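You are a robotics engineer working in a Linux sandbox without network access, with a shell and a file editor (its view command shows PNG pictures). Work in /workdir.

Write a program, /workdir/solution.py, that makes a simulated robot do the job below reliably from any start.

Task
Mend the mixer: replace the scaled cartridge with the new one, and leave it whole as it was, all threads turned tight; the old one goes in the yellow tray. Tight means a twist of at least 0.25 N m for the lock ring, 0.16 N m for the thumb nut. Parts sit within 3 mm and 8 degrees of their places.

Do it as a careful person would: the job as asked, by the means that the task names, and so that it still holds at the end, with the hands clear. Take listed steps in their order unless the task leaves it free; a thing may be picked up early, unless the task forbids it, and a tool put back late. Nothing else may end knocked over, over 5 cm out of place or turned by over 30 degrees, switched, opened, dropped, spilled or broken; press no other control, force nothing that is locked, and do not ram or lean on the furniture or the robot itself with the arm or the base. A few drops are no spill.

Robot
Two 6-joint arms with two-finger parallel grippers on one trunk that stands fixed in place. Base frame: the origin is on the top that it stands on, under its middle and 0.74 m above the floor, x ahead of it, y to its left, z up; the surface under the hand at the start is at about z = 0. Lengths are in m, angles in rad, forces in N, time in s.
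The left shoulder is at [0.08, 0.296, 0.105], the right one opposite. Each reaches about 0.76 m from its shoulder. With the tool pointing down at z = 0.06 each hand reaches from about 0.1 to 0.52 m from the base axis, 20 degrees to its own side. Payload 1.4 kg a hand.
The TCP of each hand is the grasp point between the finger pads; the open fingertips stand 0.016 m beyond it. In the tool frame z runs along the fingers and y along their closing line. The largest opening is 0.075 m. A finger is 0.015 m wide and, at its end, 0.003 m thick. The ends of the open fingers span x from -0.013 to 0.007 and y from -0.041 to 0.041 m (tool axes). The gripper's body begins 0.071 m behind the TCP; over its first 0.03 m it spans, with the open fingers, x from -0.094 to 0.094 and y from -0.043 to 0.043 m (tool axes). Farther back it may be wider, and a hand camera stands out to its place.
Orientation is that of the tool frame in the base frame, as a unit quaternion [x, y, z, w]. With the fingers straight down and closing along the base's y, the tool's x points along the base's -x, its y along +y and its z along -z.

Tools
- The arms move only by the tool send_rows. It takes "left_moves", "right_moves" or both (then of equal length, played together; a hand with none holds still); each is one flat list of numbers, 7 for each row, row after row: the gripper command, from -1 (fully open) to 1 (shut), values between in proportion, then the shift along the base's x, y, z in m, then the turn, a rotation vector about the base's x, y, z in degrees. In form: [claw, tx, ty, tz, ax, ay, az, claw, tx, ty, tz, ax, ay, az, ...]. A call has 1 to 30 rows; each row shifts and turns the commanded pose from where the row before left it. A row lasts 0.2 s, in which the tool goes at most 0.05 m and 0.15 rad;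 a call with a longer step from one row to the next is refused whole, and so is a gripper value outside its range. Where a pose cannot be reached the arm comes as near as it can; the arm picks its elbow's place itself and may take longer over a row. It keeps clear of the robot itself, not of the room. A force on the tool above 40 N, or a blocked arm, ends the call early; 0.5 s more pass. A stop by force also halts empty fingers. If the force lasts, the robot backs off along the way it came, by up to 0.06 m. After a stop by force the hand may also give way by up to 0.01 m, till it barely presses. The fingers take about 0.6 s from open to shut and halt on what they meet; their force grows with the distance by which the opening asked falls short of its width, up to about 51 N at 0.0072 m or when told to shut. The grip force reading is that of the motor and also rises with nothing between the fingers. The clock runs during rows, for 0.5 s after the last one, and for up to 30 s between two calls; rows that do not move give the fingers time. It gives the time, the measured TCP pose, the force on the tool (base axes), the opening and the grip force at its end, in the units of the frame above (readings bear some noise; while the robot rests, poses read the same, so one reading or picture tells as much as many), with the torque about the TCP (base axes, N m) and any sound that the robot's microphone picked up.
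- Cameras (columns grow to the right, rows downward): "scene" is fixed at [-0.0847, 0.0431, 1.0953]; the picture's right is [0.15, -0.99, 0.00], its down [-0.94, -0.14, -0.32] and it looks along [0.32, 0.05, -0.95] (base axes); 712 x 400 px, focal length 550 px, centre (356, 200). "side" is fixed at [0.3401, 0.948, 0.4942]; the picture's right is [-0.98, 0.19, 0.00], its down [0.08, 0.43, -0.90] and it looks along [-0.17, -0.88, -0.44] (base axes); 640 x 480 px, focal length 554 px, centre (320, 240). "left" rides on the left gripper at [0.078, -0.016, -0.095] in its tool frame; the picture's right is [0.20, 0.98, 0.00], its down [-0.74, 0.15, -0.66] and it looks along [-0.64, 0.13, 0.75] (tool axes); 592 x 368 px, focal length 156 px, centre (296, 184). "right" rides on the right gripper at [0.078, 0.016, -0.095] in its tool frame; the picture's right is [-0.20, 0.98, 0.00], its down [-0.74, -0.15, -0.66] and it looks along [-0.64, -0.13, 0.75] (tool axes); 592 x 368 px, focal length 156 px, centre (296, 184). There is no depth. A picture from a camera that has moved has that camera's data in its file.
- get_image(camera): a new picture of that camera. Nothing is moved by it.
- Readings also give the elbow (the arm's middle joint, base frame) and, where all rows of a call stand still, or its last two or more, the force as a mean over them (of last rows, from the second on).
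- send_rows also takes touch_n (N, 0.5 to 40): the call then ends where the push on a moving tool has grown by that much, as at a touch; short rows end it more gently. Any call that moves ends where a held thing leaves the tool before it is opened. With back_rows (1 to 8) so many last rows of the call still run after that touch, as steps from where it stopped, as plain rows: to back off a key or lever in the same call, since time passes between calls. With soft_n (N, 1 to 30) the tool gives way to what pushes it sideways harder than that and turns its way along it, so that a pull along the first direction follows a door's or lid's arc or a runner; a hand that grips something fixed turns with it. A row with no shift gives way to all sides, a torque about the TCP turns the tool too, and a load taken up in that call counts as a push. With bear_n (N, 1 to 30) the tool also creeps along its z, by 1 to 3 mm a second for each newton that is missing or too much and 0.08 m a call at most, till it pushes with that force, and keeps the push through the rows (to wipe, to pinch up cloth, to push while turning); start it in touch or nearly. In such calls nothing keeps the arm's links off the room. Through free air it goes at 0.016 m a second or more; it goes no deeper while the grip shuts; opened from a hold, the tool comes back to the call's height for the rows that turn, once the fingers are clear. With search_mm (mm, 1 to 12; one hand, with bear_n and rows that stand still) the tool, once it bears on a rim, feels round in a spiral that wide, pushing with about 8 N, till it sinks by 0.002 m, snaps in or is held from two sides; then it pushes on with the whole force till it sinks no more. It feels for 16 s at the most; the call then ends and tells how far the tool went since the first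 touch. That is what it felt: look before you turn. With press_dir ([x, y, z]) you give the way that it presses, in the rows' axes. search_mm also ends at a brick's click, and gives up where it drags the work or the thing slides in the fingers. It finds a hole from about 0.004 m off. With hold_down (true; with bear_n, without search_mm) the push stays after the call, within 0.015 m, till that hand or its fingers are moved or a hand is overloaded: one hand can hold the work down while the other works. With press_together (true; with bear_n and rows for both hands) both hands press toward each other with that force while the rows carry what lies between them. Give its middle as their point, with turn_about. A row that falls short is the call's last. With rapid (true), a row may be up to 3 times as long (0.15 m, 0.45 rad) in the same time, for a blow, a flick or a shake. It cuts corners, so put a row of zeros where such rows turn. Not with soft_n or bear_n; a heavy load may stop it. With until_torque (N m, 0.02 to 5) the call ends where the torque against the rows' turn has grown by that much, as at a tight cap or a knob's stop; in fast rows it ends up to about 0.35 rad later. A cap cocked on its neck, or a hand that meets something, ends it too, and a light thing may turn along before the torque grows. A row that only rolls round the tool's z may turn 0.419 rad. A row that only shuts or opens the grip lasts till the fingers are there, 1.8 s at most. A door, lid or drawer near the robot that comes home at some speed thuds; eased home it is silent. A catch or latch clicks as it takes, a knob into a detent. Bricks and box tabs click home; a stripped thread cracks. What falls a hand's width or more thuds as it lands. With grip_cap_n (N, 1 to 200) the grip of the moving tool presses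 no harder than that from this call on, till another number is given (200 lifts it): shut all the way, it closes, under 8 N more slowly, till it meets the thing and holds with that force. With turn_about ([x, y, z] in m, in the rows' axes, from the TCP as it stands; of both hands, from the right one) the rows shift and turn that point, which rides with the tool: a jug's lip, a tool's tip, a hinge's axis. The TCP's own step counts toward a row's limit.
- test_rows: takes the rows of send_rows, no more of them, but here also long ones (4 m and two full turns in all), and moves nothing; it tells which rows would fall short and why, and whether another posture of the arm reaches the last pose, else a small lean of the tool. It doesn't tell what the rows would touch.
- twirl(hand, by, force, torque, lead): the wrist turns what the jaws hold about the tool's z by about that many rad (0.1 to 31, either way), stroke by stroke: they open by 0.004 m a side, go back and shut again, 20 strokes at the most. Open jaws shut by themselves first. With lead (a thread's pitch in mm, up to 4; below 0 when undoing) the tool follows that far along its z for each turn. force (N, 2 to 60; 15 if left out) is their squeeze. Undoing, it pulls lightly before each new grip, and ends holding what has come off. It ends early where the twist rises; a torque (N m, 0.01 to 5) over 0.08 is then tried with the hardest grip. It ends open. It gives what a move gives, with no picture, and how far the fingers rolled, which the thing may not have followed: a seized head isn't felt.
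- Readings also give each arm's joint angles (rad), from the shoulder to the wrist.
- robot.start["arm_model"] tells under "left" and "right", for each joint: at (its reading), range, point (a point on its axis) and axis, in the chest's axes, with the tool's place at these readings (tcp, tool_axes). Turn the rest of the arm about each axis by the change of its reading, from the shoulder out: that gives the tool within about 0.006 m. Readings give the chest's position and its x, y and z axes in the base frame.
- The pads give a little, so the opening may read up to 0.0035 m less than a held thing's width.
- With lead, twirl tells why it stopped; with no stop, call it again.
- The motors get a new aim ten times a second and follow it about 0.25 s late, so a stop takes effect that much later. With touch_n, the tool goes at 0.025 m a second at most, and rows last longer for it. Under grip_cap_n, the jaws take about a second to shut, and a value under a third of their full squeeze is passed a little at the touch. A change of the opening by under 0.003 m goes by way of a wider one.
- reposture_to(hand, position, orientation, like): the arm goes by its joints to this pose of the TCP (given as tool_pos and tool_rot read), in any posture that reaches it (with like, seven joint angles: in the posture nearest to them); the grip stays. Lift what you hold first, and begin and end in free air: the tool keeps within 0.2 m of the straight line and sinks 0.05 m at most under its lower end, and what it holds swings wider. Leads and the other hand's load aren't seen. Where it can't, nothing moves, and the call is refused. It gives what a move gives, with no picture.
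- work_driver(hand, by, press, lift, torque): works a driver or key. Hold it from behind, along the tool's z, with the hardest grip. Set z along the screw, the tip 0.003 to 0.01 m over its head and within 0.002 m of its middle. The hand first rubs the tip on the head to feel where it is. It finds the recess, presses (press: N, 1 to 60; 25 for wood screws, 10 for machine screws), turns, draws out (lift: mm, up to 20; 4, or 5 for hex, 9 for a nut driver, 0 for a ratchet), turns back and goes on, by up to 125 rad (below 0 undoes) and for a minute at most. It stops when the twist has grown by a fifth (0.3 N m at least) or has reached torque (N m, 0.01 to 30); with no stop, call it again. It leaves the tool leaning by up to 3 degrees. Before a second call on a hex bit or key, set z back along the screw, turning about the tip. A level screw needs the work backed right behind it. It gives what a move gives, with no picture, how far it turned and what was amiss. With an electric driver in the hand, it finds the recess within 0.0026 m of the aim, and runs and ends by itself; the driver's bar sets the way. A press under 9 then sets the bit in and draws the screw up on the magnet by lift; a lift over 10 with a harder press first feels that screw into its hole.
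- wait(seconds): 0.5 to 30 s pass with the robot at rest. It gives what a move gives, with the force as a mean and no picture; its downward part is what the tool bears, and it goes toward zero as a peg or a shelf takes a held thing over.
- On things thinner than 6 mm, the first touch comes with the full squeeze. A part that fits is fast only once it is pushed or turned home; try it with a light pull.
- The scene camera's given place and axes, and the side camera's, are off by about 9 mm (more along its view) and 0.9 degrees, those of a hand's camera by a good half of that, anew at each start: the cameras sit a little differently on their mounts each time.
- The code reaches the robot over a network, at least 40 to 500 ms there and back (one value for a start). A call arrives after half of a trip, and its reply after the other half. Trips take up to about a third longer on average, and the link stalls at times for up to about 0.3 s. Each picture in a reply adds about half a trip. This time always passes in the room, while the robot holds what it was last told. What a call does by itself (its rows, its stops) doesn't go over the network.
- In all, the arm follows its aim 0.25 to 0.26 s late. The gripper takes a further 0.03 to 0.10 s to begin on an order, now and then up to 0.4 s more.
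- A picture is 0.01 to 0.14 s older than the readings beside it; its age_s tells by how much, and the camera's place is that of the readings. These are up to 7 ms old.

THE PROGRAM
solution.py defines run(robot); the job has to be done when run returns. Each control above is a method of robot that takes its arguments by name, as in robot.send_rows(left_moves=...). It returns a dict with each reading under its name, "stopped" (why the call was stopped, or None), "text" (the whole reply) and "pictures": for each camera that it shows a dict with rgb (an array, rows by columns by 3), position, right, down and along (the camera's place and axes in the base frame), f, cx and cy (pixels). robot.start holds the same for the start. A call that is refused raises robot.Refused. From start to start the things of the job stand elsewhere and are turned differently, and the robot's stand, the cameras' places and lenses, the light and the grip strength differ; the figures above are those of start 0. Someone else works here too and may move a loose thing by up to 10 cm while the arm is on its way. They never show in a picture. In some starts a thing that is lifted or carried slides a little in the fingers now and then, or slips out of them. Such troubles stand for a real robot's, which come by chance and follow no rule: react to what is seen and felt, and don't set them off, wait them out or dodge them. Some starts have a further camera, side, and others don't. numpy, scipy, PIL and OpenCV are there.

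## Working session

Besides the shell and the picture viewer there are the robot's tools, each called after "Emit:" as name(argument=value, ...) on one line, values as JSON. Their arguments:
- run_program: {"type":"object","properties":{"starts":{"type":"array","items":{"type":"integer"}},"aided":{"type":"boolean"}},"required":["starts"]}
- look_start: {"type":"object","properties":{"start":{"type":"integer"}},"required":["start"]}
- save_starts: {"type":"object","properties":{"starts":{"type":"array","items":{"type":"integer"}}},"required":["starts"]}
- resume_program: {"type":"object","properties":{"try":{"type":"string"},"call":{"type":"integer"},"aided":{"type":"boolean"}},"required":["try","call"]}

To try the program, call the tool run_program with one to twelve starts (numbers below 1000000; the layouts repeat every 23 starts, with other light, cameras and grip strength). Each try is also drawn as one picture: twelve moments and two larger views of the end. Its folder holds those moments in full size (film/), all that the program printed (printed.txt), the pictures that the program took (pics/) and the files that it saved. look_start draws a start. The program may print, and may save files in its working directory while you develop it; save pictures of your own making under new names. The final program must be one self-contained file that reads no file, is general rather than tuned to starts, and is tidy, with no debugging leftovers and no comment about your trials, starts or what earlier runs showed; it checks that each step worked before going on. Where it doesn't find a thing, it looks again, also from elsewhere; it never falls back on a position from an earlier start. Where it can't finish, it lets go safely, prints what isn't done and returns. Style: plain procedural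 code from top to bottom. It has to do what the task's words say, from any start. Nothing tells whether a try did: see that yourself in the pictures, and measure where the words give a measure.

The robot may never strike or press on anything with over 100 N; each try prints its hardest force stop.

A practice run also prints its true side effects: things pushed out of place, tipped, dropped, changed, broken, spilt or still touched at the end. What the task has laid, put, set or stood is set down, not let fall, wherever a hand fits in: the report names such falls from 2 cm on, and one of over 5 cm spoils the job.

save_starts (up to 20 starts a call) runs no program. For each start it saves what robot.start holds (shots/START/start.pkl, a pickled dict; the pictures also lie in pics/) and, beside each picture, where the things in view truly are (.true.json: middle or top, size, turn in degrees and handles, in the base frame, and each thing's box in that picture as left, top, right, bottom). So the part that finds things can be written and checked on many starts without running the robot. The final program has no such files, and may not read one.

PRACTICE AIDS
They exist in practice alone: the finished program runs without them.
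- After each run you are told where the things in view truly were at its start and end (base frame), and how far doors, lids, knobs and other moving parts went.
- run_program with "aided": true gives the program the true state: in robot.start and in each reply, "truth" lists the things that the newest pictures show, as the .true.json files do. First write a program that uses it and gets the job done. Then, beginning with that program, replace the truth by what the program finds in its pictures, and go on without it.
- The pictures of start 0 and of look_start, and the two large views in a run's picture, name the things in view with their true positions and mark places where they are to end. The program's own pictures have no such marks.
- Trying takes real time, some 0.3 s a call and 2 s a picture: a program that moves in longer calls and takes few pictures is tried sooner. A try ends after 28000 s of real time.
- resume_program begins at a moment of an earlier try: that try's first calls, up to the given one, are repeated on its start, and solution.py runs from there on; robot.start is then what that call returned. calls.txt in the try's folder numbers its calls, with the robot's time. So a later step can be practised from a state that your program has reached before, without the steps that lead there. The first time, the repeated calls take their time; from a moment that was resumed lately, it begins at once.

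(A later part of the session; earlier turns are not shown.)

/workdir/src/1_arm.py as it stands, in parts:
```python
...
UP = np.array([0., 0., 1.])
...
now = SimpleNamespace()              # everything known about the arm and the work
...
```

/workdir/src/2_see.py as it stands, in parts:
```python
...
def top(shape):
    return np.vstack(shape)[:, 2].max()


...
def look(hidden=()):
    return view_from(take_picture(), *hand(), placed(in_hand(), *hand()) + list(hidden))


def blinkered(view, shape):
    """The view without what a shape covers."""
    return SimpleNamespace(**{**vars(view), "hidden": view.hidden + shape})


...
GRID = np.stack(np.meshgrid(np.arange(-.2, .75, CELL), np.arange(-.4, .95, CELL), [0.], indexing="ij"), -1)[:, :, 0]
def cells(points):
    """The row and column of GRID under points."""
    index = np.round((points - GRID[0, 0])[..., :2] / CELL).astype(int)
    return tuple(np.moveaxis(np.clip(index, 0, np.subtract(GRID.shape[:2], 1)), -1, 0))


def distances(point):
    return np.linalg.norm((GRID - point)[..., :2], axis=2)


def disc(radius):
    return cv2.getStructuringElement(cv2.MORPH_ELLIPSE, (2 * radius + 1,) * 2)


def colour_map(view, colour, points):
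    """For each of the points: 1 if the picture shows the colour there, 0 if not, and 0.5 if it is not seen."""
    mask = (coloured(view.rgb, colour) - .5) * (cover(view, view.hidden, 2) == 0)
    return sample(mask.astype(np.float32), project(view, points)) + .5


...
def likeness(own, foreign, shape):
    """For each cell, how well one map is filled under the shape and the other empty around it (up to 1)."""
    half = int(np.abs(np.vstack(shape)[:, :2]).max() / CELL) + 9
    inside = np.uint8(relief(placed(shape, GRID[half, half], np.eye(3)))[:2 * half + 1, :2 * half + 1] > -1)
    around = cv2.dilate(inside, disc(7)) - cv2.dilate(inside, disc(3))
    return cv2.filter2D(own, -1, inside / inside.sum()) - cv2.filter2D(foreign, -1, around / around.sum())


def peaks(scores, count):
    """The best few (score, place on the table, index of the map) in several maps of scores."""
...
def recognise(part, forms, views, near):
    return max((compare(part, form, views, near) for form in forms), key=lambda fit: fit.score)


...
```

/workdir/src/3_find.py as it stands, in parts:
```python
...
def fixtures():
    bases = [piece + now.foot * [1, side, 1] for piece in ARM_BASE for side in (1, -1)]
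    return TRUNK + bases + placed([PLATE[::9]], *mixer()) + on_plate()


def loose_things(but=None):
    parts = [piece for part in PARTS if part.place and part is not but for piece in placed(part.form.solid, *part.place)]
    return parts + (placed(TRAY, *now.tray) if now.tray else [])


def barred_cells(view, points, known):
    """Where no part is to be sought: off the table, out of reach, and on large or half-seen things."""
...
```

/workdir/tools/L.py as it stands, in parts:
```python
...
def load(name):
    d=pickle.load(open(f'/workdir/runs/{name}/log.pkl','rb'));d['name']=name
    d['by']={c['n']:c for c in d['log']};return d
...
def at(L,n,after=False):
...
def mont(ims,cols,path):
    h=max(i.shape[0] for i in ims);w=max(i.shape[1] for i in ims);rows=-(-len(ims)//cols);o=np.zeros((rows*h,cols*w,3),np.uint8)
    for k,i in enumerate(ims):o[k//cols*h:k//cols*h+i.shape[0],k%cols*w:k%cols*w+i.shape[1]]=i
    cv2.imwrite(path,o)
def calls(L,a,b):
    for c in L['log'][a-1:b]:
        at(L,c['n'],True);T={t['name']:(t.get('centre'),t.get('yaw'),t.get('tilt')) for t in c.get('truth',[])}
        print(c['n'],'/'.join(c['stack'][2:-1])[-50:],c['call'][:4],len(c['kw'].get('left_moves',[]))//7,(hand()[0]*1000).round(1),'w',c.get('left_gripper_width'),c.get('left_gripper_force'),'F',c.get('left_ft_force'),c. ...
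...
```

Emit:
run_program(starts=[2000,2001,2002,2003,2004,2005,2006,2007,2008,2009,2010,2011], aided=true)

```text
start 2000: the program ran to its end; ended at 1306 s after 726 calls; force stops 0; side effects: none; picture: runs/038_start2000/film.png
truly, at the start (base frame, m): new cartridge middle [0.234, -0.081, 0.043], turned -74.0 degrees; mixer handle middle [0.208, 0.1, 0.136], turned -90.0 degrees; cover dome middle [0.24, 0.1, 0.109], turned -90.0 degrees; thumb nut middle [0.24, 0.1, 0.154], turned -90.0 degrees; yellow tray top [0.361, -0.145, 0.004], turned -54.0 degrees; leaflet middle [0.408, 0.455, 0.133], turned -84.0 degrees; scrap tray middle [0.361, -0.145, 0.013], turned -54.0 degrees
truly, at the end (base frame, m): new cartridge middle [0.238, 0.1, 0.113], turned -90.0 degrees; mixer handle middle [0.208, 0.1, 0.136], turned -90.0 degrees; cover dome middle [0.24, 0.1, 0.109], turned -90.0 degrees; thumb nut middle [0.24, 0.1, 0.154], turned -26.0 degrees; scaled cartridge middle [0.361, -0.139, 0.047], turned -97.0 degrees; yellow tray top [0.361, -0.145, 0.004], turned -54.0 degrees; leaflet middle [0.408, 0.455, 0.133], turned -84.0 degrees; scrap tray middle [0.361, -0.145, 0.013], turned -54.0 degrees
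The mixer is mended.

start 2001: the program ran to its end; ended at 1332 s after 789 calls; force stops 0; side effects: none; picture: runs/038_start2001/film.png
truly, at the start (base frame, m): new cartridge middle [0.136, 0.072, 0.043], turned 43.0 degrees; mixer handle middle [0.208, 0.2, 0.136], turned -90.0 degrees; cover dome middle [0.24, 0.2, 0.109], turned -90.0 degrees; thumb nut middle [0.24, 0.2, 0.154], turned -90.0 degrees; yellow tray top [0.35, 0.03, 0.004], turned -160.0 degrees; leaflet middle [0.476, 0.382, 0.133], turned -74.0 degrees; scrap tray middle [0.35, 0.03, 0.013], turned -160.0 degrees
truly, at the end (base frame, m): new cartridge middle [0.238, 0.2, 0.113], turned -91.0 degrees; mixer handle middle [0.208, 0.2, 0.136], turned -91.0 degrees; cover dome middle [0.24, 0.2, 0.109], turned -88.0 degrees; thumb nut middle [0.24, 0.2, 0.154], turned -19.0 degrees; scaled cartridge middle [0.352, 0.028, 0.047], turned -103.0 degrees; yellow tray top [0.35, 0.03, 0.004], turned -160.0 degrees; leaflet middle [0.476, 0.382, 0.133], turned -74.0 degrees
The mixer is mended.

start 2002: the program ran to its end; ended at 1373 s after 846 calls; force stops 0; side effects: none; picture: runs/038_start2002/film.png
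truly, at the start (base frame, m): new cartridge middle [0.16, 0.007, 0.043], turned -179.0 degrees; mixer handle middle [0.308, 0.15, 0.136], turned -90.0 degrees; cover dome middle [0.34, 0.15, 0.109], turned -90.0 degrees; thumb nut middle [0.34, 0.15, 0.154], turned -90.0 degrees; yellow tray top [0.227, -0.153, 0.004], turned -1.0 degrees; scrap tray middle [0.227, -0.153, 0.013], turned -1.0 degrees; leaflet middle [0.63, 0.463, 0.133], turned -89.0 degrees
truly, at the end (base frame, m): new cartridge middle [0.339, 0.15, 0.113], turned -88.0 degrees; mixer handle middle [0.309, 0.149, 0.136], turned -88.0 degrees; cover dome middle [0.34, 0.15, 0.109], turned -96.0 degrees; thumb nut middle [0.34, 0.15, 0.154], turned -16.0 degrees; scaled cartridge middle [0.217, -0.151, 0.047], turned -133.0 degrees; yellow tray top [0.227, -0.153, 0.004], turned -1.0 degrees; scrap tray middle [0.227, -0.153, 0.013], turned -1.0 degrees
The mixer is mended.

start 2003: the program ran to its end; ended at 1310 s after 741 calls; force stops 0; side effects: none; picture: runs/038_start2003/film.png
truly, at the start (base frame, m): new cartridge middle [0.253, 0.122, 0.043], turned -122.0 degrees; mixer handle middle [0.309, 0.256, 0.136], turned -103.0 degrees; cover dome middle [0.34, 0.25, 0.109], turned -90.0 degrees; thumb nut middle [0.34, 0.25, 0.154], turned -93.0 degrees; yellow tray top [0.334, -0.095, 0.004], turned -52.0 degrees; scrap tray middle [0.334, -0.095, 0.013], turned -52.0 degrees; leaflet middle [0.604, 0.61, 0.133], turned -103.0 degrees
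truly, at the end (base frame, m): new cartridge middle [0.338, 0.25, 0.113], turned -89.0 degrees; mixer handle middle [0.308, 0.25, 0.136], turned -90.0 degrees; cover dome middle [0.34, 0.25, 0.109], turned -93.0 degrees; thumb nut middle [0.34, 0.25, 0.154], turned -27.0 degrees; scaled cartridge middle [0.333, -0.094, 0.047], turned -140.0 degrees; yellow tray top [0.335, -0.095, 0.004], turned -52.0 degrees; scrap tray middle [0.335, -0.095, 0.013], turned -52.0 degrees
The mixer is mended.

start 2004: the program ran to its end; ended at 1260 s after 725 calls; force stops 0; side effects: none; picture: runs/038_start2004/film.png
truly, at the start (base frame, m): new cartridge middle [0.159, 0.041, 0.043], turned 97.0 degrees; mixer handle middle [0.258, 0.15, 0.136], turned -90.0 degrees; cover dome middle [0.29, 0.15, 0.109], turned -90.0 degrees; thumb nut middle [0.29, 0.15, 0.154], turned -90.0 degrees; yellow tray top [0.172, -0.124, 0.004], turned -125.0 degrees; leaflet middle [0.463, 0.473, 0.133], turned -89.0 degrees; scrap tray middle [0.172, -0.124, 0.013], turned -125.0 degrees
truly, at the end (base frame, m): new cartridge middle [0.288, 0.15, 0.113], turned -91.0 degrees; mixer handle middle [0.258, 0.15, 0.136], turned -91.0 degrees; cover dome middle [0.29, 0.15, 0.109], turned -89.0 degrees; thumb nut middle [0.29, 0.15, 0.154], turned -20.0 degrees; scaled cartridge middle [0.171, -0.127, 0.047], turned -132.0 degrees; yellow tray top [0.172, -0.124, 0.004], turned -125.0 degrees; leaflet middle [0.463, 0.473, 0.133], turned -89.0 degrees; scrap tray middle [0.172, -0.124, 0.013], turned -125.0 degrees
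The mixer is mended.

start 2005: the program ran to its end; ended at 1251 s after 755 calls; force stops 0; side effects: none; picture: runs/038_start2005/film.png
truly, at the start (base frame, m): new cartridge middle [0.268, 0.161, 0.043], turned 77.0 degrees; mixer handle middle [0.309, 0.256, 0.136], turned -103.0 degrees; cover dome middle [0.34, 0.25, 0.109], turned -90.0 degrees; thumb nut middle [0.34, 0.25, 0.154], turned -93.0 degrees; yellow tray top [0.274, 0.046, 0.004], turned -85.0 degrees; scrap tray middle [0.274, 0.046, 0.013], turned -85.0 degrees; leaflet middle [0.643, 0.561, 0.133], turned -96.0 degrees
truly, at the end (base frame, m): new cartridge middle [0.338, 0.25, 0.113], turned -87.0 degrees; mixer handle middle [0.308, 0.249, 0.136], turned -89.0 degrees; cover dome middle [0.34, 0.25, 0.109], turned -90.0 degrees; thumb nut middle [0.34, 0.25, 0.154], turned -16.0 degrees; scaled cartridge middle [0.275, 0.042, 0.047], turned -133.0 degrees; yellow tray top [0.274, 0.046, 0.004], turned -85.0 degrees
The mixer is mended.

start 2006: the program ran to its end; ended at 690 s after 416 calls; force stops 3, the hardest at 40 N; side effects: none; picture: runs/038_start2006/film.png
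truly, at the start (base frame, m): new cartridge middle [0.153, 0.063, 0.043], turned 59.0 degrees; mixer handle middle [0.258, 0.15, 0.136], turned -90.0 degrees; cover dome middle [0.29, 0.15, 0.109], turned -90.0 degrees; thumb nut middle [0.29, 0.15, 0.154], turned -90.0 degrees; yellow tray top [0.283, -0.192, 0.004], turned -70.0 degrees; leaflet middle [0.577, 0.334, 0.133], turned -78.0 degrees; scrap tray middle [0.283, -0.192, 0.013], turned -70.0 degrees
truly, at the end (base frame, m): new cartridge middle [0.153, 0.063, 0.043], turned 59.0 degrees; limit collar middle [-0.002, 0.716, 0.005], turned 48.0 degrees; mixer handle middle [0.201, 0.644, 0.007], turned -18.0 degrees; lock ring middle [0.213, 0.216, 0.008], turned -27.0 degrees; cover dome middle [0.026, 0.617, 0.017], turned 43.0 degrees; thumb nut middle [0.139, 0.651, 0.008], turned 60.0 degrees; scaled cartridge middle [0.289, 0.149, 0.113], turned -90.0 degrees; yellow tray top [0.283, -0.192, 0.004], turned -70.0 degrees; scrap tray middle [0.283, -0.192, 0.013], turned -70.0 degrees
Mishap: the lock ring slipped out of the fingers.
Stopped: the lock ring cannot be stood up.
Not done: remove the lock ring, discard the old cartridge, put on the new cartridge, put on the lock ring, put on the limit collar, put on the cover dome, put on the handle, put on the thumb nut, straighten the handle.

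start 2007: the program ran to its end; ended at 1315 s after 720 calls; force stops 0; side effects: none; picture: runs/038_start2007/film.png
truly, at the start (base frame, m): new cartridge middle [0.163, 0.121, 0.043], turned -105.0 degrees; mixer handle middle [0.258, 0.15, 0.136], turned -90.0 degrees; cover dome middle [0.29, 0.15, 0.109], turned -90.0 degrees; thumb nut middle [0.29, 0.15, 0.154], turned -90.0 degrees; yellow tray top [0.143, -0.083, 0.004], turned -14.0 degrees; leaflet middle [0.502, 0.412, 0.133], turned -72.0 degrees; scrap tray middle [0.143, -0.083, 0.013], turned -14.0 degrees
truly, at the end (base frame, m): new cartridge middle [0.288, 0.15, 0.113], turned -93.0 degrees; mixer handle middle [0.258, 0.151, 0.136], turned -93.0 degrees; cover dome middle [0.29, 0.15, 0.109], turned -93.0 degrees; thumb nut middle [0.29, 0.15, 0.154], turned -21.0 degrees; scaled cartridge middle [0.144, -0.085, 0.047], turned -133.0 degrees; yellow tray top [0.143, -0.083, 0.004], turned -14.0 degrees; leaflet middle [0.502, 0.412, 0.133], turned -72.0 degrees; scrap tray middle [0.143, -0.083, 0.013], turned -14.0 degrees
The mixer is mended.

start 2008: the program ran to its end; ended at 1516 s after 892 calls; force stops 0; side effects: none; picture: runs/038_start2008/film.png
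truly, at the start (base frame, m): new cartridge middle [0.191, 0.152, 0.043], turned -133.0 degrees; mixer handle middle [0.258, 0.2, 0.136], turned -90.0 degrees; cover dome middle [0.29, 0.2, 0.109], turned -90.0 degrees; thumb nut middle [0.29, 0.2, 0.154], turned -90.0 degrees; yellow tray top [0.194, -0.118, 0.004], turned -104.0 degrees; leaflet middle [0.57, 0.496, 0.133], turned -104.0 degrees; scrap tray middle [0.194, -0.118, 0.013], turned -104.0 degrees
truly, at the end (base frame, m): new cartridge middle [0.289, 0.2, 0.113], turned -93.0 degrees; mixer handle middle [0.259, 0.201, 0.136], turned -92.0 degrees; cover dome middle [0.29, 0.2, 0.109], turned -95.0 degrees; thumb nut middle [0.29, 0.2, 0.154], turned 30.0 degrees; scaled cartridge middle [0.195, -0.118, 0.047], turned -139.0 degrees; yellow tray top [0.194, -0.118, 0.004], turned -104.0 degrees; scrap tray middle [0.194, -0.118, 0.013], turned -104.0 degrees; leaflet middle [0.586, 0.503, 0.133], turned -101.0 degrees
Mishap: the thumb nut slipped out of the fingers.
The mixer is mended.

start 2009: the program ran to its end; ended at 1335 s after 709 calls; force stops 0; side effects: none; picture: runs/038_start2009/film.png
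truly, at the start (base frame, m): new cartridge middle [0.303, -0.066, 0.043], turned 37.0 degrees; mixer handle middle [0.308, 0.2, 0.136], turned -90.0 degrees; cover dome middle [0.34, 0.2, 0.109], turned -90.0 degrees; thumb nut middle [0.34, 0.2, 0.154], turned -90.0 degrees; yellow tray top [0.226, 0.095, 0.004], turned 6.0 degrees; leaflet middle [0.559, 0.448, 0.133], turned -92.0 degrees; scrap tray middle [0.226, 0.095, 0.013], turned 6.0 degrees
truly, at the end (base frame, m): new cartridge middle [0.339, 0.2, 0.113], turned -87.0 degrees; mixer handle middle [0.309, 0.199, 0.136], turned -87.0 degrees; cover dome middle [0.34, 0.2, 0.109], turned -90.0 degrees; thumb nut middle [0.34, 0.2, 0.154], turned -23.0 degrees; scaled cartridge middle [0.228, 0.093, 0.047], turned -122.0 degrees; yellow tray top [0.226, 0.095, 0.004], turned 6.0 degrees; leaflet middle [0.559, 0.448, 0.133], turned -92.0 degrees
The mixer is mended.

start 2010: the program ran to its end; ended at 1159 s after 724 calls; force stops 0; side effects: none; picture: runs/038_start2010/film.png
truly, at the start (base frame, m): new cartridge middle [0.15, 0.11, 0.043], turned 139.0 degrees; mixer handle middle [0.308, 0.15, 0.136], turned -90.0 degrees; cover dome middle [0.34, 0.15, 0.109], turned -90.0 degrees; thumb nut middle [0.34, 0.15, 0.154], turned -90.0 degrees; yellow tray top [0.263, -0.071, 0.004], turned -100.0 degrees; leaflet middle [0.506, 0.518, 0.133], turned -88.0 degrees; scrap tray middle [0.263, -0.071, 0.013], turned -100.0 degrees
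truly, at the end (base frame, m): new cartridge middle [0.339, 0.15, 0.113], turned -89.0 degrees; limit collar middle [0.095, 0.742, 0.005], turned 28.0 degrees; mixer handle middle [0.158, 0.631, 0.007], turned -17.0 degrees; lock ring middle [0.003, 0.753, 0.008], turned -16.0 degrees; cover dome middle [0.006, 0.633, 0.017], turned 38.0 degrees; thumb nut middle [0.091, 0.656, 0.008], turned 58.0 degrees; scaled cartridge middle [0.267, -0.072, 0.047], turned -122.0 degrees; yellow tray top [0.263, -0.071, 0.004], turned -100.0 degrees; leaflet middle [0.506, 0.518, 0.133], turned -88.0 degrees; scrap tray middle [0.263, -0.071, 0.013], turned -100.0 degrees
Mishap: the lock ring is not to be seen.
Mishap: the lock ring is not to be seen.
Mishap: the lock ring is not to be seen.
Mishap: the lock ring is not to be seen.
Mishap: the lock ring is not to be seen.
Mishap: the lock ring is not to be seen.
Mishap: the lock ring is not to be seen.
Stopped: too many mishaps with the lock ring.
Not done: put on the lock ring, put on the limit collar, put on the cover dome, put on the handle, put on the thumb nut, straighten the handle.

start 2011: the program ran to its end; ended at 1213 s after 725 calls; force stops 0; side effects: none; picture: runs/038_start2011/film.png
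truly, at the start (base frame, m): new cartridge middle [0.154, 0.024, 0.043], turned -135.0 degrees; mixer handle middle [0.258, 0.2, 0.136], turned -90.0 degrees; cover dome middle [0.29, 0.2, 0.109], turned -90.0 degrees; thumb nut middle [0.29, 0.2, 0.154], turned -90.0 degrees; yellow tray top [0.307, -0.107, 0.004], turned -69.0 degrees; leaflet middle [0.604, 0.383, 0.133], turned -88.0 degrees; scrap tray middle [0.307, -0.107, 0.013], turned -69.0 degrees
truly, at the end (base frame, m): new cartridge middle [0.288, 0.2, 0.113], turned -91.0 degrees; mixer handle middle [0.174, 0.616, 0.007], turned -20.0 degrees; lock ring middle [0.29, 0.2, 0.101], turned -71.0 degrees; cover dome middle [0.015, 0.625, 0.017], turned 31.0 degrees; thumb nut middle [0.111, 0.658, 0.008], turned 43.0 degrees; scaled cartridge middle [0.313, -0.105, 0.047], turned -125.0 degrees; yellow tray top [0.307, -0.107, 0.004], turned -69.0 degrees; scrap tray middle [0.307, -0.107, 0.013], turned -69.0 degrees
Mishap: the limit collar is not to be seen.
Mishap: the limit collar is not to be seen.
Mishap: the limit collar is not to be seen.
Mishap: the limit collar is not to be seen.
Mishap: the limit collar is not to be seen.
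Mishap: the limit collar is not to be seen.
Mishap: the limit collar is not to be seen.
Stopped: too many mishaps with the limit collar.
Not done: put on the limit collar, put on the cover dome, put on the handle, put on the thumb nut, straighten the handle.
```

```bash
cd /workdir; grep -n "free_spot\|let_go limit" runs/038_start2011/trace.txt | head; grep -A6 "fetch limit" runs/038_start2011/trace.txt | head -12 | cut -c1-170; grep -A6 "fetch lock" runs/038_start2010/trace.txt | head -12 | cut -c1-170;  awk '$1>=255' runs/038_start2006/trace.txt | grep -v locate | cut -c1-200 | head -70; cat tools/s4.py
```

```text
52: 126    free_spot [110.0,656.6,0.0]
63: 150    free_spot [186.4,647.8,0.0]
74: 173    free_spot [14.0,626.9,0.0]
84: 197    free_spot [-14.8,723.6,0.0]
86: 206    let_go limit collar [-0.015, 0.724, 0.005] yaw 34.0 tilt 0 age 0
108: 258    free_spot [153.5,740.3,0.0]
206: 471   let_go limit collar [-0.015, 0.724, 0.005] yaw 34.0 tilt 0 age 15
229: 513   let_go limit collar [-0.015, 0.724, 0.005] yaw 34.0 tilt 0 age 15
252: 555   let_go limit collar [-0.015, 0.724, 0.005] yaw 34.0 tilt 0 age 15
275: 597   let_go limit collar [-0.015, 0.724, 0.005] yaw 34.0 tilt 0 age 15
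 429   fetch limit collar t=805
 433    search none limit collar [-0.015, 0.724, 0.005] yaw 34.0 tilt 0 age 0
 436    search none limit collar [-0.015, 0.724, 0.005] yaw 34.0 tilt 0 age 1
 439    search none limit collar [-0.015, 0.724, 0.005] yaw 34.0 tilt 0 age 0
 442    search none limit collar [-0.015, 0.724, 0.005] yaw 34.0 tilt 0 age 0
 445    search none limit collar [-0.015, 0.724, 0.005] yaw 34.0 tilt 0 age 0
 448    search none limit collar [-0.015, 0.724, 0.005] yaw 34.0 tilt 0 age 0
 338   fetch lock ring t=596
 342    search none lock ring [0.003, 0.753, 0.008] yaw -16.0 tilt 0 age 0
 345    search none lock ring [0.003, 0.753, 0.008] yaw -16.0 tilt 0 age 0
 348    search none lock ring [0.003, 0.753, 0.008] yaw -16.0 tilt 0 age 1
 351    search none lock ring [0.003, 0.753, 0.008] yaw -16.0 tilt 0 age 0
 354    search none lock ring [0.003, 0.753, 0.008] yaw -16.0 tilt 0 age 0
 357    search none lock ring [0.003, 0.753, 0.008] yaw -16.0 tilt 0 age 0
--
 451   fetch lock ring t=760
 456    search none lock ring [0.003, 0.753, 0.008] yaw -16.0 tilt 0 age 0
 459    search none lock ring [0.003, 0.753, 0.008] yaw -16.0 tilt 0 age 1
 462    search none lock ring [0.003, 0.753, 0.008] yaw -16.0 tilt 0 age 4
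 256    recognise 1 [0.75, 0.57, 0.75] lock ring/0 n=0 share 0.00 score 0.75 x [183.0,221.0,0.0] size 0.000 true-est [26.8,14.4,0.0] yaw 0 tilt 180 age 0
 256    recognise 1 [0.76, 0.57, 0.75] lock ring/0 n=0 share 0.00 score 0.76 x [183.0,221.0,0.0] size 0.000 true-est [26.8,14.4,0.0] yaw 0 tilt 180 age 0
 256    recognise 1 [0.76, 0.58, 0.76] lock ring/0 n=0 share 0.00 score 0.76 x [183.0,221.0,0.0] size 0.000 true-est [26.8,14.4,0.0] yaw 0 tilt 180 age 0
 256    search lock ring/0 n=0 share 0.00 score 0.76 x [183.0,221.0,0.0] size 0.000 true-est [26.8,14.4,0.0] yaw 0 tilt 180 age 0
 256    choose_grip [-30.  13.] roll 3
 263    recognise 3 [0.68, 0.6, 0.72] lock ring/180 n=0 share 0.00 score 0.72 x [187.0,221.0,0.0] size 0.000 true-est [20.1,-17.2,-0.0] yaw 0 tilt 180 age 0
 263    track lock ring/180 n=0 share 0.00 score 0.72 x [187.0,221.0,0.0] size 0.000 true-est [20.1,-17.2,-0.0] yaw 0 tilt 180 age 0
 263    track lock ring/180 n=0 share 0.00 score 0.72 x [187.0,221.0,0.0] size 0.000 true-est [20.1,-17.2,-0.0] yaw 0 tilt 180 age 0
 263    track lock ring/180 n=0 share 0.00 score 0.72 x [187.0,221.0,0.0] size 0.000 true-est [20.1,-17.2,-0.0] yaw 0 tilt 180 age 0
 263    inspect lock ring/180 n=0 share 0.00 score 0.72 x [187.0,221.0,0.0] size 0.000 true-est [20.1,-17.2,-0.0] yaw 0 tilt 180 age 0
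 263    take lock ring t=483
 263     choose_grip [-30.   0.] roll 2
 265     track lock ring/180 n=0 share 0.00 score 0.72 x [187.0,221.0,0.0] size 0.000 true-est [25.1,8.5,-0.0] yaw 0 tilt 180 age 0
 267     !! ['press_down', 'go', 'follow', 'send'] None ["left hand out of reach, approached as far as the arm can: row 1 (row 1: the arm would meet the robot's body; short by 0.031 m and 0.087 rad)"]
 267     press_down True z 32.5 F [0.7, 10.2, 27.9] 
 267     REFUSED reposture_to ['feel_table', 'relax', 'settle', 'reposture'] it found no way there; nothing moved
 268     feel_table z 31.2 lowest 33.0 lock ring/180 n=0 share 0.00 score 0.72 x [187.0,221.0,31.2] size 0.000 true-est [24.9,9.0,-31.2] yaw 0 tilt 180 age 0
 272     track lock ring/180 n=0 share 0.00 score 0.72 x [187.0,221.0,31.2] size 0.000 true-est [24.9,9.0,-31.2] yaw 0 tilt 180 age 0
 273     close_on False w 0.0001 f 46 hand [162.9,219.4,38.7]
 276     let_go lock ring [0.213, 0.216, 0.008] yaw -27.0 tilt 180 age 0
 280    search none lock ring [0.213, 0.216, 0.008] yaw -27.0 tilt 180 age 0
 283    recognise 1 [0.78, 0.59, 0.78] lock ring/0 n=0 share 0.00 score 0.78 x [184.0,221.0,0.0] size 0.000 true-est [29.4,-0.2,0.0] yaw 0 tilt 180 age 0
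 283    search lock ring/0 n=0 share 0.00 score 0.78 x [184.0,221.0,0.0] size 0.000 true-est [29.4,-0.2,0.0] yaw 0 tilt 180 age 0
 283    choose_grip [-30.  13.] roll 3
 290    recognise 3 [0.69, 0.6, 0.72] lock ring/180 n=0 share 0.00 score 0.72 x [186.3,220.0,0.0] size 0.000 true-est [21.2,-16.7,-0.0] yaw 0 tilt 180 age 0
 290    track lock ring/180 n=0 share 0.00 score 0.72 x [186.3,220.0,0.0] size 0.000 true-est [21.2,-16.7,-0.0] yaw 0 tilt 180 age 0
 290    track lock ring/180 n=0 share 0.00 score 0.72 x [186.3,220.0,0.0] size 0.000 true-est [21.2,-16.7,-0.0] yaw 0 tilt 180 age 0
 290    track lock ring/180 n=0 share 0.00 score 0.72 x [186.3,220.0,0.0] size 0.000 true-est [21.2,-16.7,-0.0] yaw 0 tilt 180 age 0
 290    inspect lock ring/180 n=0 share 0.00 score 0.72 x [186.3,220.0,0.0] size 0.000 true-est [21.2,-16.7,-0.0] yaw 0 tilt 180 age 0
 290    take lock ring t=519
 290     choose_grip [-30.   0.] roll 2
 292     track lock ring/180 n=0 share 0.00 score 0.72 x [186.3,220.0,0.0] size 0.000 true-est [25.1,9.8,-0.0] yaw 0 tilt 180 age 0
 294     !! ['press_down', 'go', 'follow', 'send'] None ["left hand out of reach, approached as far as the arm can: row 1 (row 1: the arm would meet the robot's body; short by 0.031 m and 0.087 rad)"]
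 294     press_down True z 33.9 F [0.3, 11.3, 29.8] 
 295     feel_table z 36.8 lowest 38.7 lock ring/180 n=0 share 0.00 score 0.72 x [186.3,220.0,36.8] size 0.000 true-est [24.9,10.3,-36.8] yaw 0 tilt 180 age 0
 299     track lock ring/180 n=0 share 0.00 score 0.72 x [186.3,220.0,36.8] size 0.000 true-est [25.0,10.1,-36.8] yaw 0 tilt 180 age 0
 300     close_on False w 0.0001 f 41 hand [176.7,219.8,42.1]
 303     let_go lock ring [0.213, 0.216, 0.008] yaw -27.0 tilt 180 age 0
 307    search none lock ring [0.213, 0.216, 0.008] yaw -27.0 tilt 180 age 0
 310    recognise 1 [0.77, 0.58, 0.77] lock ring/180 n=0 share 0.00 score 0.77 x [186.0,220.0,0.0] size 0.000 true-est [27.3,0.7,-0.0] yaw 0 tilt 180 age 0
 310    search lock ring/180 n=0 share 0.00 score 0.77 x [186.0,220.0,0.0] size 0.000 true-est [27.3,0.7,-0.0] yaw 0 tilt 180 age 0
 310    choose_grip [-30.   0.] roll 2
 317    recognise 3 [0.71, 0.6, 0.73] lock ring/180 n=0 share 0.00 score 0.73 x [187.0,219.7,0.0] size 0.000 true-est [20.8,-16.0,-0.0] yaw 0 tilt 180 age 0
 317    track lock ring/180 n=0 share 0.00 score 0.73 x [187.0,219.7,0.0] size 0.000 true-est [20.8,-16.0,-0.0] yaw 0 tilt 180 age 0
 317    track lock ring/180 n=0 share 0.00 score 0.73 x [187.0,219.7,0.0] size 0.000 true-est [20.8,-16.0,-0.0] yaw 0 tilt 180 age 0
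 317    track lock ring/180 n=0 share 0.00 score 0.73 x [187.0,219.7,0.0] size 0.000 true-est [20.8,-16.0,-0.0] yaw 0 tilt 180 age 0
 317    inspect lock ring/180 n=0 share 0.00 score 0.73 x [187.0,219.7,0.0] size 0.000 true-est [20.8,-16.0,-0.0] yaw 0 tilt 180 age 0
 317    take lock ring t=554
 317     choose_grip [-30.   0.] roll 2
 318     !! ['take', 'swivel', 'follow', 'send'] stopped in row 13 (left hand): the force on the tool passed its limit at 40 N (the readings are from after the stop); the commanded pose is now the mea
 319     track lock ring/180 n=0 share 0.00 score 0.73 x [187.0,219.7,0.0] size 0.000 true-est [24.5,9.5,-0.0] yaw 0 tilt 180 age 0
 320     !! ['take', 'go', 'follow', 'send'] None ['stops so far: 1, the hardest at 40 N']
 321     !! ['press_down', 'go', 'follow', 'send'] None ['stops so far: 1, the hardest at 40 N']
 321     press_down True z 40.1 F [-2.2, 11.1, 8.4] 
 322     feel_table z 39.4 lowest 41.3 lock ring/180 n=0 share 0.00 score 0.73 x [187.0,219.7,39.4] size 0.000 true-est [24.3,10.0,-39.4] yaw 0 tilt 180 age 0
 326     track lock ring/180 n=0 share 0.00 score 0.73 x [187.0,219.7,39.4] size 0.000 true-est [24.3,9.9,-39.4] yaw 0 tilt 180 age 0
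 327     !! ['close_on', 'grip', 'follow', 'send'] None ['stops so far: 1, the hardest at 40 N']
 327     close_on False w 0.0001 f 41 hand [176.7,219.8,44.7]
 329     !! ['let_go', 'grip', 'follow', 'send'] None ['stops so far: 1, the hardest at 40 N']
 330     !! ['rise', 'go', 'follow', 'send'] None ['stops so far: 1, the hardest at 40 N']
 330     let_go lock ring [0.213, 0.216, 0.008] yaw -27.0 tilt 180 age 0
 331    !! ['stand_up', 'grip', 'follow', 'send'] None ['stops so far: 1, the hardest at 40 N']
 332    !! ['find', 'travel', 'follow', 'send'] None ['stops so far: 1, the hardest at 40 N']
 334    search none lock ring [0.213, 0.216, 0.008] yaw -27.0 tilt 180 age 0
 335    !! ['find', 'travel', 'follow', 'send'] None ['stops so far: 1, the hardest at 40 N']
 337    recognise 1 [0.78, 0.59, 0.77] lock ring/0 n=0 share 0.00 score 0.78 x [184.0,221.0,0.0] size 0.000 true-est [29.4,-0.1,0.0] yaw 0 tilt 180 age 0
 337    recognise 1 [0.77, 0.61, 0.76] lock ring/0 n=0 share 0.00 score 0.77 x [184.0,222.0,0.0] size 0.000 true-est [29.6,-1.1,0.0] yaw 0 tilt 180 age 0
 337    search lock ring/0 n=0 share 0.00 score 0.78 x [184.0,221.0,0.0] size 0.000 true-est [29.4,-0.1,0.0] yaw 0 tilt 180 age 0
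 337    choose_grip [-30.  13.] roll 3
 338    !! ['inspect', 'travel', 'follow', 'send'] None ['stops so far: 1, the hardest at 40 N']
"""show whole station pictures: run/start:n ..."""
exec(open('/workdir/tools/L.py').read())
ims=[]
for key in sys.argv[1:]:
    run,n=key.split(':');r,st=run.split('/');L=load(f'{r}_start{st}');at(L,int(n));v=look()
    ims.append(draw(L['by'][int(n)],[fixtures(),loose_things()],v,1,None,key))
mont(ims,3,'/workdir/v/a.png')
```

```bash
cd /workdir && python3 tools/s4.py 038/2011:433 038/2010:342 038/2010:345 038/2006:256 038/2006:259 038/2006:265 && grep "find_mixer\b" runs/038_start2006/trace.txt; python3 - <<'E'
exec(open('/workdir/tools/L.py').read())
L=load('038_start2006');calls(L,238,246);calls(L,263,272);calls(L,316,321)
print(now.foot, L['start']['chest position'])
E
```

```text
   9  find_mixer  t=12
  30  find_mixer [26.0,22.0,85.7,38.2,17.8,2.7,-16.9,0.8,266.6,152.6,6.0]
238 rsist/remove/take_off/unscrew/regrip/centre/locate get_ 0 [263.3 154.2 103. ] w None None F None None  []
239 emove/take_off/unscrew/regrip/close_on/grip/follow send 2 [263.1 154.1 103.3] w 0.047 58.2 F [-2.1, 2.2, 0.0] [-0.12, -0.06, 0.06]  []
240 persist/persist/remove/take_off/unscrew/follow send 25 [262.9 154.6 103.6] w 0.0474 58.0 F [-4.5, 3.2, -0.5] [-0.11, 0.01, -0.09]  []
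241 ersist/remove/take_off/unscrew/comes_off/go/follow send 3 [262.5 154.9 111.7] w 0.0474 58.6 F [-4.7, 2.8, -5.2] [-0.12, -0.09, 0.09]  []
242 persist/persist/remove/take_off/lift_off/go/follow send 7 [262.  155.6 130. ] w 0.0474 58.7 F [-4.3, 1.9, -5.5] [-0.11, -0.04, 0.02]  []
243 st/persist/remove/take_off/lift_off/rise/go/follow send 6 [261.  156.3 187.6] w 0.0474 58.4 F [-0.9, -2.2, -4.2] [-0.02, -0.12, 0.09]  []
244 ersist/persist/remove/park/free_spot/travel/follow send 27 [301.2 236.2 190.2] w 0.0002 29.4 F [1.1, -0.2, 0.7] [0.03, -0.07, -0.05] stopped in row 10 (left hand): the held thing left the tool; the commanded pose is now the measured one ['heard: thud']
245 persist/persist/recover/let_go/relax/settle repo 0 [301.2 235.4 190.2] w 0.0002 29.0 F [0.1, -0.3, -0.5] [-0.01, 0.01, 0.07]  []
246 persist/persist/recover/let_go/grip/follow send 2 [301.2 235.8 190.1] w 0.0753 0.1 F [-0.1, -1.4, 0.5] [-0.03, -0.01, 0.06]  []
263 persist/persist/recover/stand_up/inspect/look get_ 0 [182.1 220.7 109.6] w None None F None None  []
264 ersist/persist/recover/stand_up/take/swivel/follow send 12 [174.3 228.7  42.1] w 0.0695 0.0 F [1.8, 4.8, 15.9] [-0.8, 0.11, 0.11]  []
265 persist/persist/recover/stand_up/take/look get_ 0 [174.3 228.7  42.1] w None None F None None  []
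266 persist/persist/recover/stand_up/take/go/follow send 6 [174.8 232.9  33.4] w 0.069 0.0 F [0.1, 11.0, 28.6] [-1.76, 0.15, 0.14]  []
267 over/stand_up/take/feel_table/press_down/go/follow send 5 [175.9 233.5  32.5] w 0.069 0.0 F [0.7, 10.2, 27.9] [-1.69, 0.07, 0.16]  []
268 cover/stand_up/take/feel_table/relax/settle/follow send 2 [175.9 233.6  32.5] w 0.069 0.0 F [1.0, 9.8, 27.3] [-1.69, 0.07, 0.14]  []
269 persist/persist/recover/stand_up/take/nudge/settle repo 0 [179.  233.6  37.1] w 0.0699 0.0 F [-4.3, 9.5, 0.6] [-0.39, -0.15, -0.11]  []
270 persist/persist/recover/stand_up/take/nudge/settle repo 0 [178.8 233.8  37.5] w 0.0696 0.2 F [-2.9, 8.4, 0.7] [-0.38, -0.1, -0.12]  []
271 persist/persist/recover/stand_up/take/nudge/settle repo 0 [178.9 233.9  37.6] w 0.0696 0.0 F [-3.0, 8.6, 0.0] [-0.32, -0.13, -0.16]  []
272 persist/persist/recover/stand_up/take/look get_ 0 [178.9 233.9  37.6] w None None F None None  []
316 ist/persist/recover/stand_up/inspect/swivel/follow send 20 [183.3 221.4 109.7] w 0.0704 0.1 F [-2.9, 0.4, -3.3] [-0.02, 0.03, -0.05]  []
317 persist/persist/recover/stand_up/inspect/look get_ 0 [183.3 221.4 109.7] w None None F None None  []
318 ersist/persist/recover/stand_up/take/swivel/follow send 13 [174.8 228.2  45.3] w 0.0706 0.0 F [1.5, 1.7, -0.1] [-0.17, 0.01, 0.0] stopped in row 13 (left hand): the force on the tool passed its limit at 40 N (the readings are from after the stop); the commanded pose is now the measured one []
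319 persist/persist/recover/stand_up/take/look get_ 0 [174.8 228.2  45.3] w None None F None None  []
320 persist/persist/recover/stand_up/take/go/follow send 7 [174.5 231.2  35.1] w 0.0694 0.1 F [-0.6, 11.2, 32.2] [-1.82, 0.23, 0.12]  []
321 over/stand_up/take/feel_table/press_down/go/follow send 5 [178.1 230.7  40.1] w 0.0701 0.1 F [-2.2, 11.1, 8.4] [-0.73, -0.13, -0.12]  []
[0.0601 0.3    0.    ] [0.0001, 0.0, 0.1051]
```

View /workdir/v/a.png

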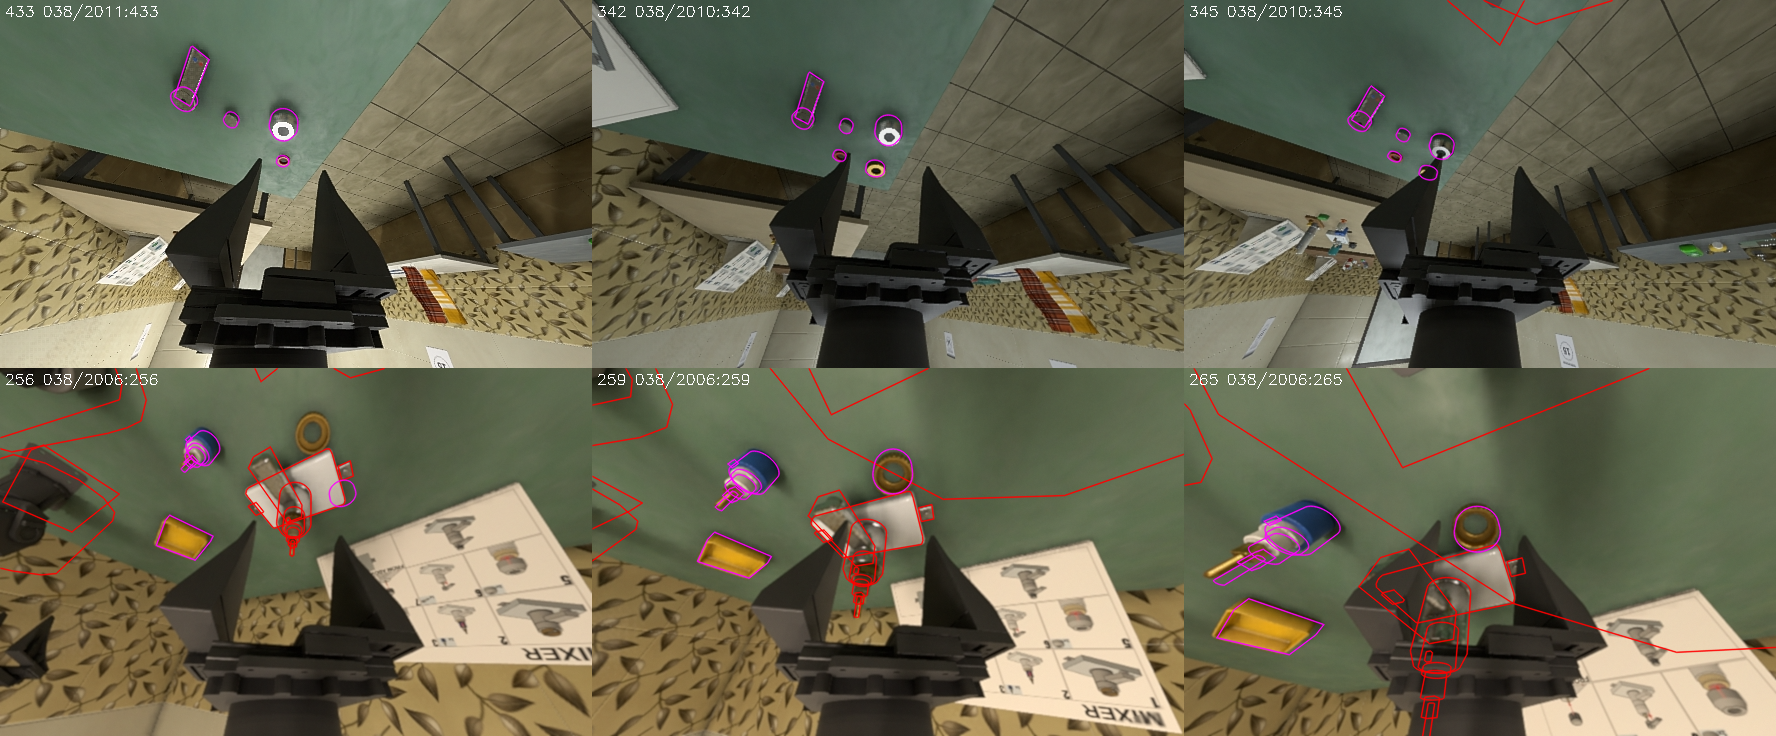

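```bash
cd /workdir && cat > tools/s5.py <<'E'
"""why does search fail: run/start:n:PART"""
exec(open('/workdir/tools/L.py').read())
ims=[]
for key in sys.argv[1:]:
    run,n,pn=key.split(':');r,st=run.split('/');L=load(f'{r}_start{st}');at(L,int(n));part=globals()[pn]
    view, known, body = look(), fixtures() + loose_things(part), part.forms[0].solid[:1]
    points = GRID + UP * .8 * top(body)
    barred, view = barred_cells(view, points, known), blinkered(view, known)
    raw_=colour_map(view, part.mark, points)
    own = cv2.morphologyEx(np.float32((raw_ > .6) & ~barred), cv2.MORPH_CLOSE, disc(8))
    doubt = distances(part.place[0]) / 4
    other=colour_map(view, "any", points)
    scores = likeness(own, other, body) - doubt
    print(key,part.place[0],[(round(float(s),2),p[:2].round(3).tolist(),round(recognise(part,part.forms[:1],[view],p).score,2)) for s,p,_ in peaks([scores],3)])
    i,j=cells(part.place[0]);im=np.uint8(255*np.dstack([barred,raw_,other]))[i-50:i+50,j-50:j+50]
    ims.append(cv2.resize(im,None,fx=5,fy=5,interpolation=0))
mont(ims,3,'/workdir/v/a.png')
E
python3 tools/s5.py 038/2011:433:COLLAR 038/2011:436:COLLAR 038/2011:439:COLLAR 038/2010:342:RING 038/2010:345:RING 038/2010:348:RING
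```

```text
038/2011:433:COLLAR [-0.0142  0.7251  0.0009] [(0.66, [-0.016, 0.718], np.float64(0.49)), (-0.01, [-0.014, 0.774], np.float64(0.24)), (-0.01, [-0.064, 0.732], np.float64(0.29))]
038/2011:436:COLLAR [-0.0142  0.7251  0.0009] [(-0.01, [0.034, 0.728], np.float64(0.26)), (-0.01, [0.034, 0.75], np.float64(0.28)), (-0.01, [0.04, 0.708], np.float64(0.29))]
038/2011:439:COLLAR [-0.0142  0.7251  0.0009] [(0.4, [-0.014, 0.718], np.float64(0.38)), (-0.01, [-0.06, 0.712], np.float64(0.3)), (-0.01, [-0.064, 0.732], np.float64(0.24))]
038/2010:342:RING [0.0119 0.7476 0.0104] [(0.54, [0.008, 0.752], np.float64(0.46)), (0.22, [0.006, 0.732], np.float64(0.47)), (0.12, [0.026, 0.74], np.float64(0.47))]
038/2010:345:RING [0.0119 0.7476 0.0104] [(-0.03, [0.104, 0.738], np.float64(0.28)), (-0.03, [0.09, 0.652], np.float64(0.22)), (-0.04, [0.148, 0.794], np.float64(0.25))]
038/2010:348:RING [0.0119 0.7476 0.0104] [(-0.03, [0.092, 0.652], np.float64(0.26)), (-0.04, [0.078, 0.584], np.float64(0.2)), (-0.05, [0.064, 0.568], np.float64(0.21))]
```

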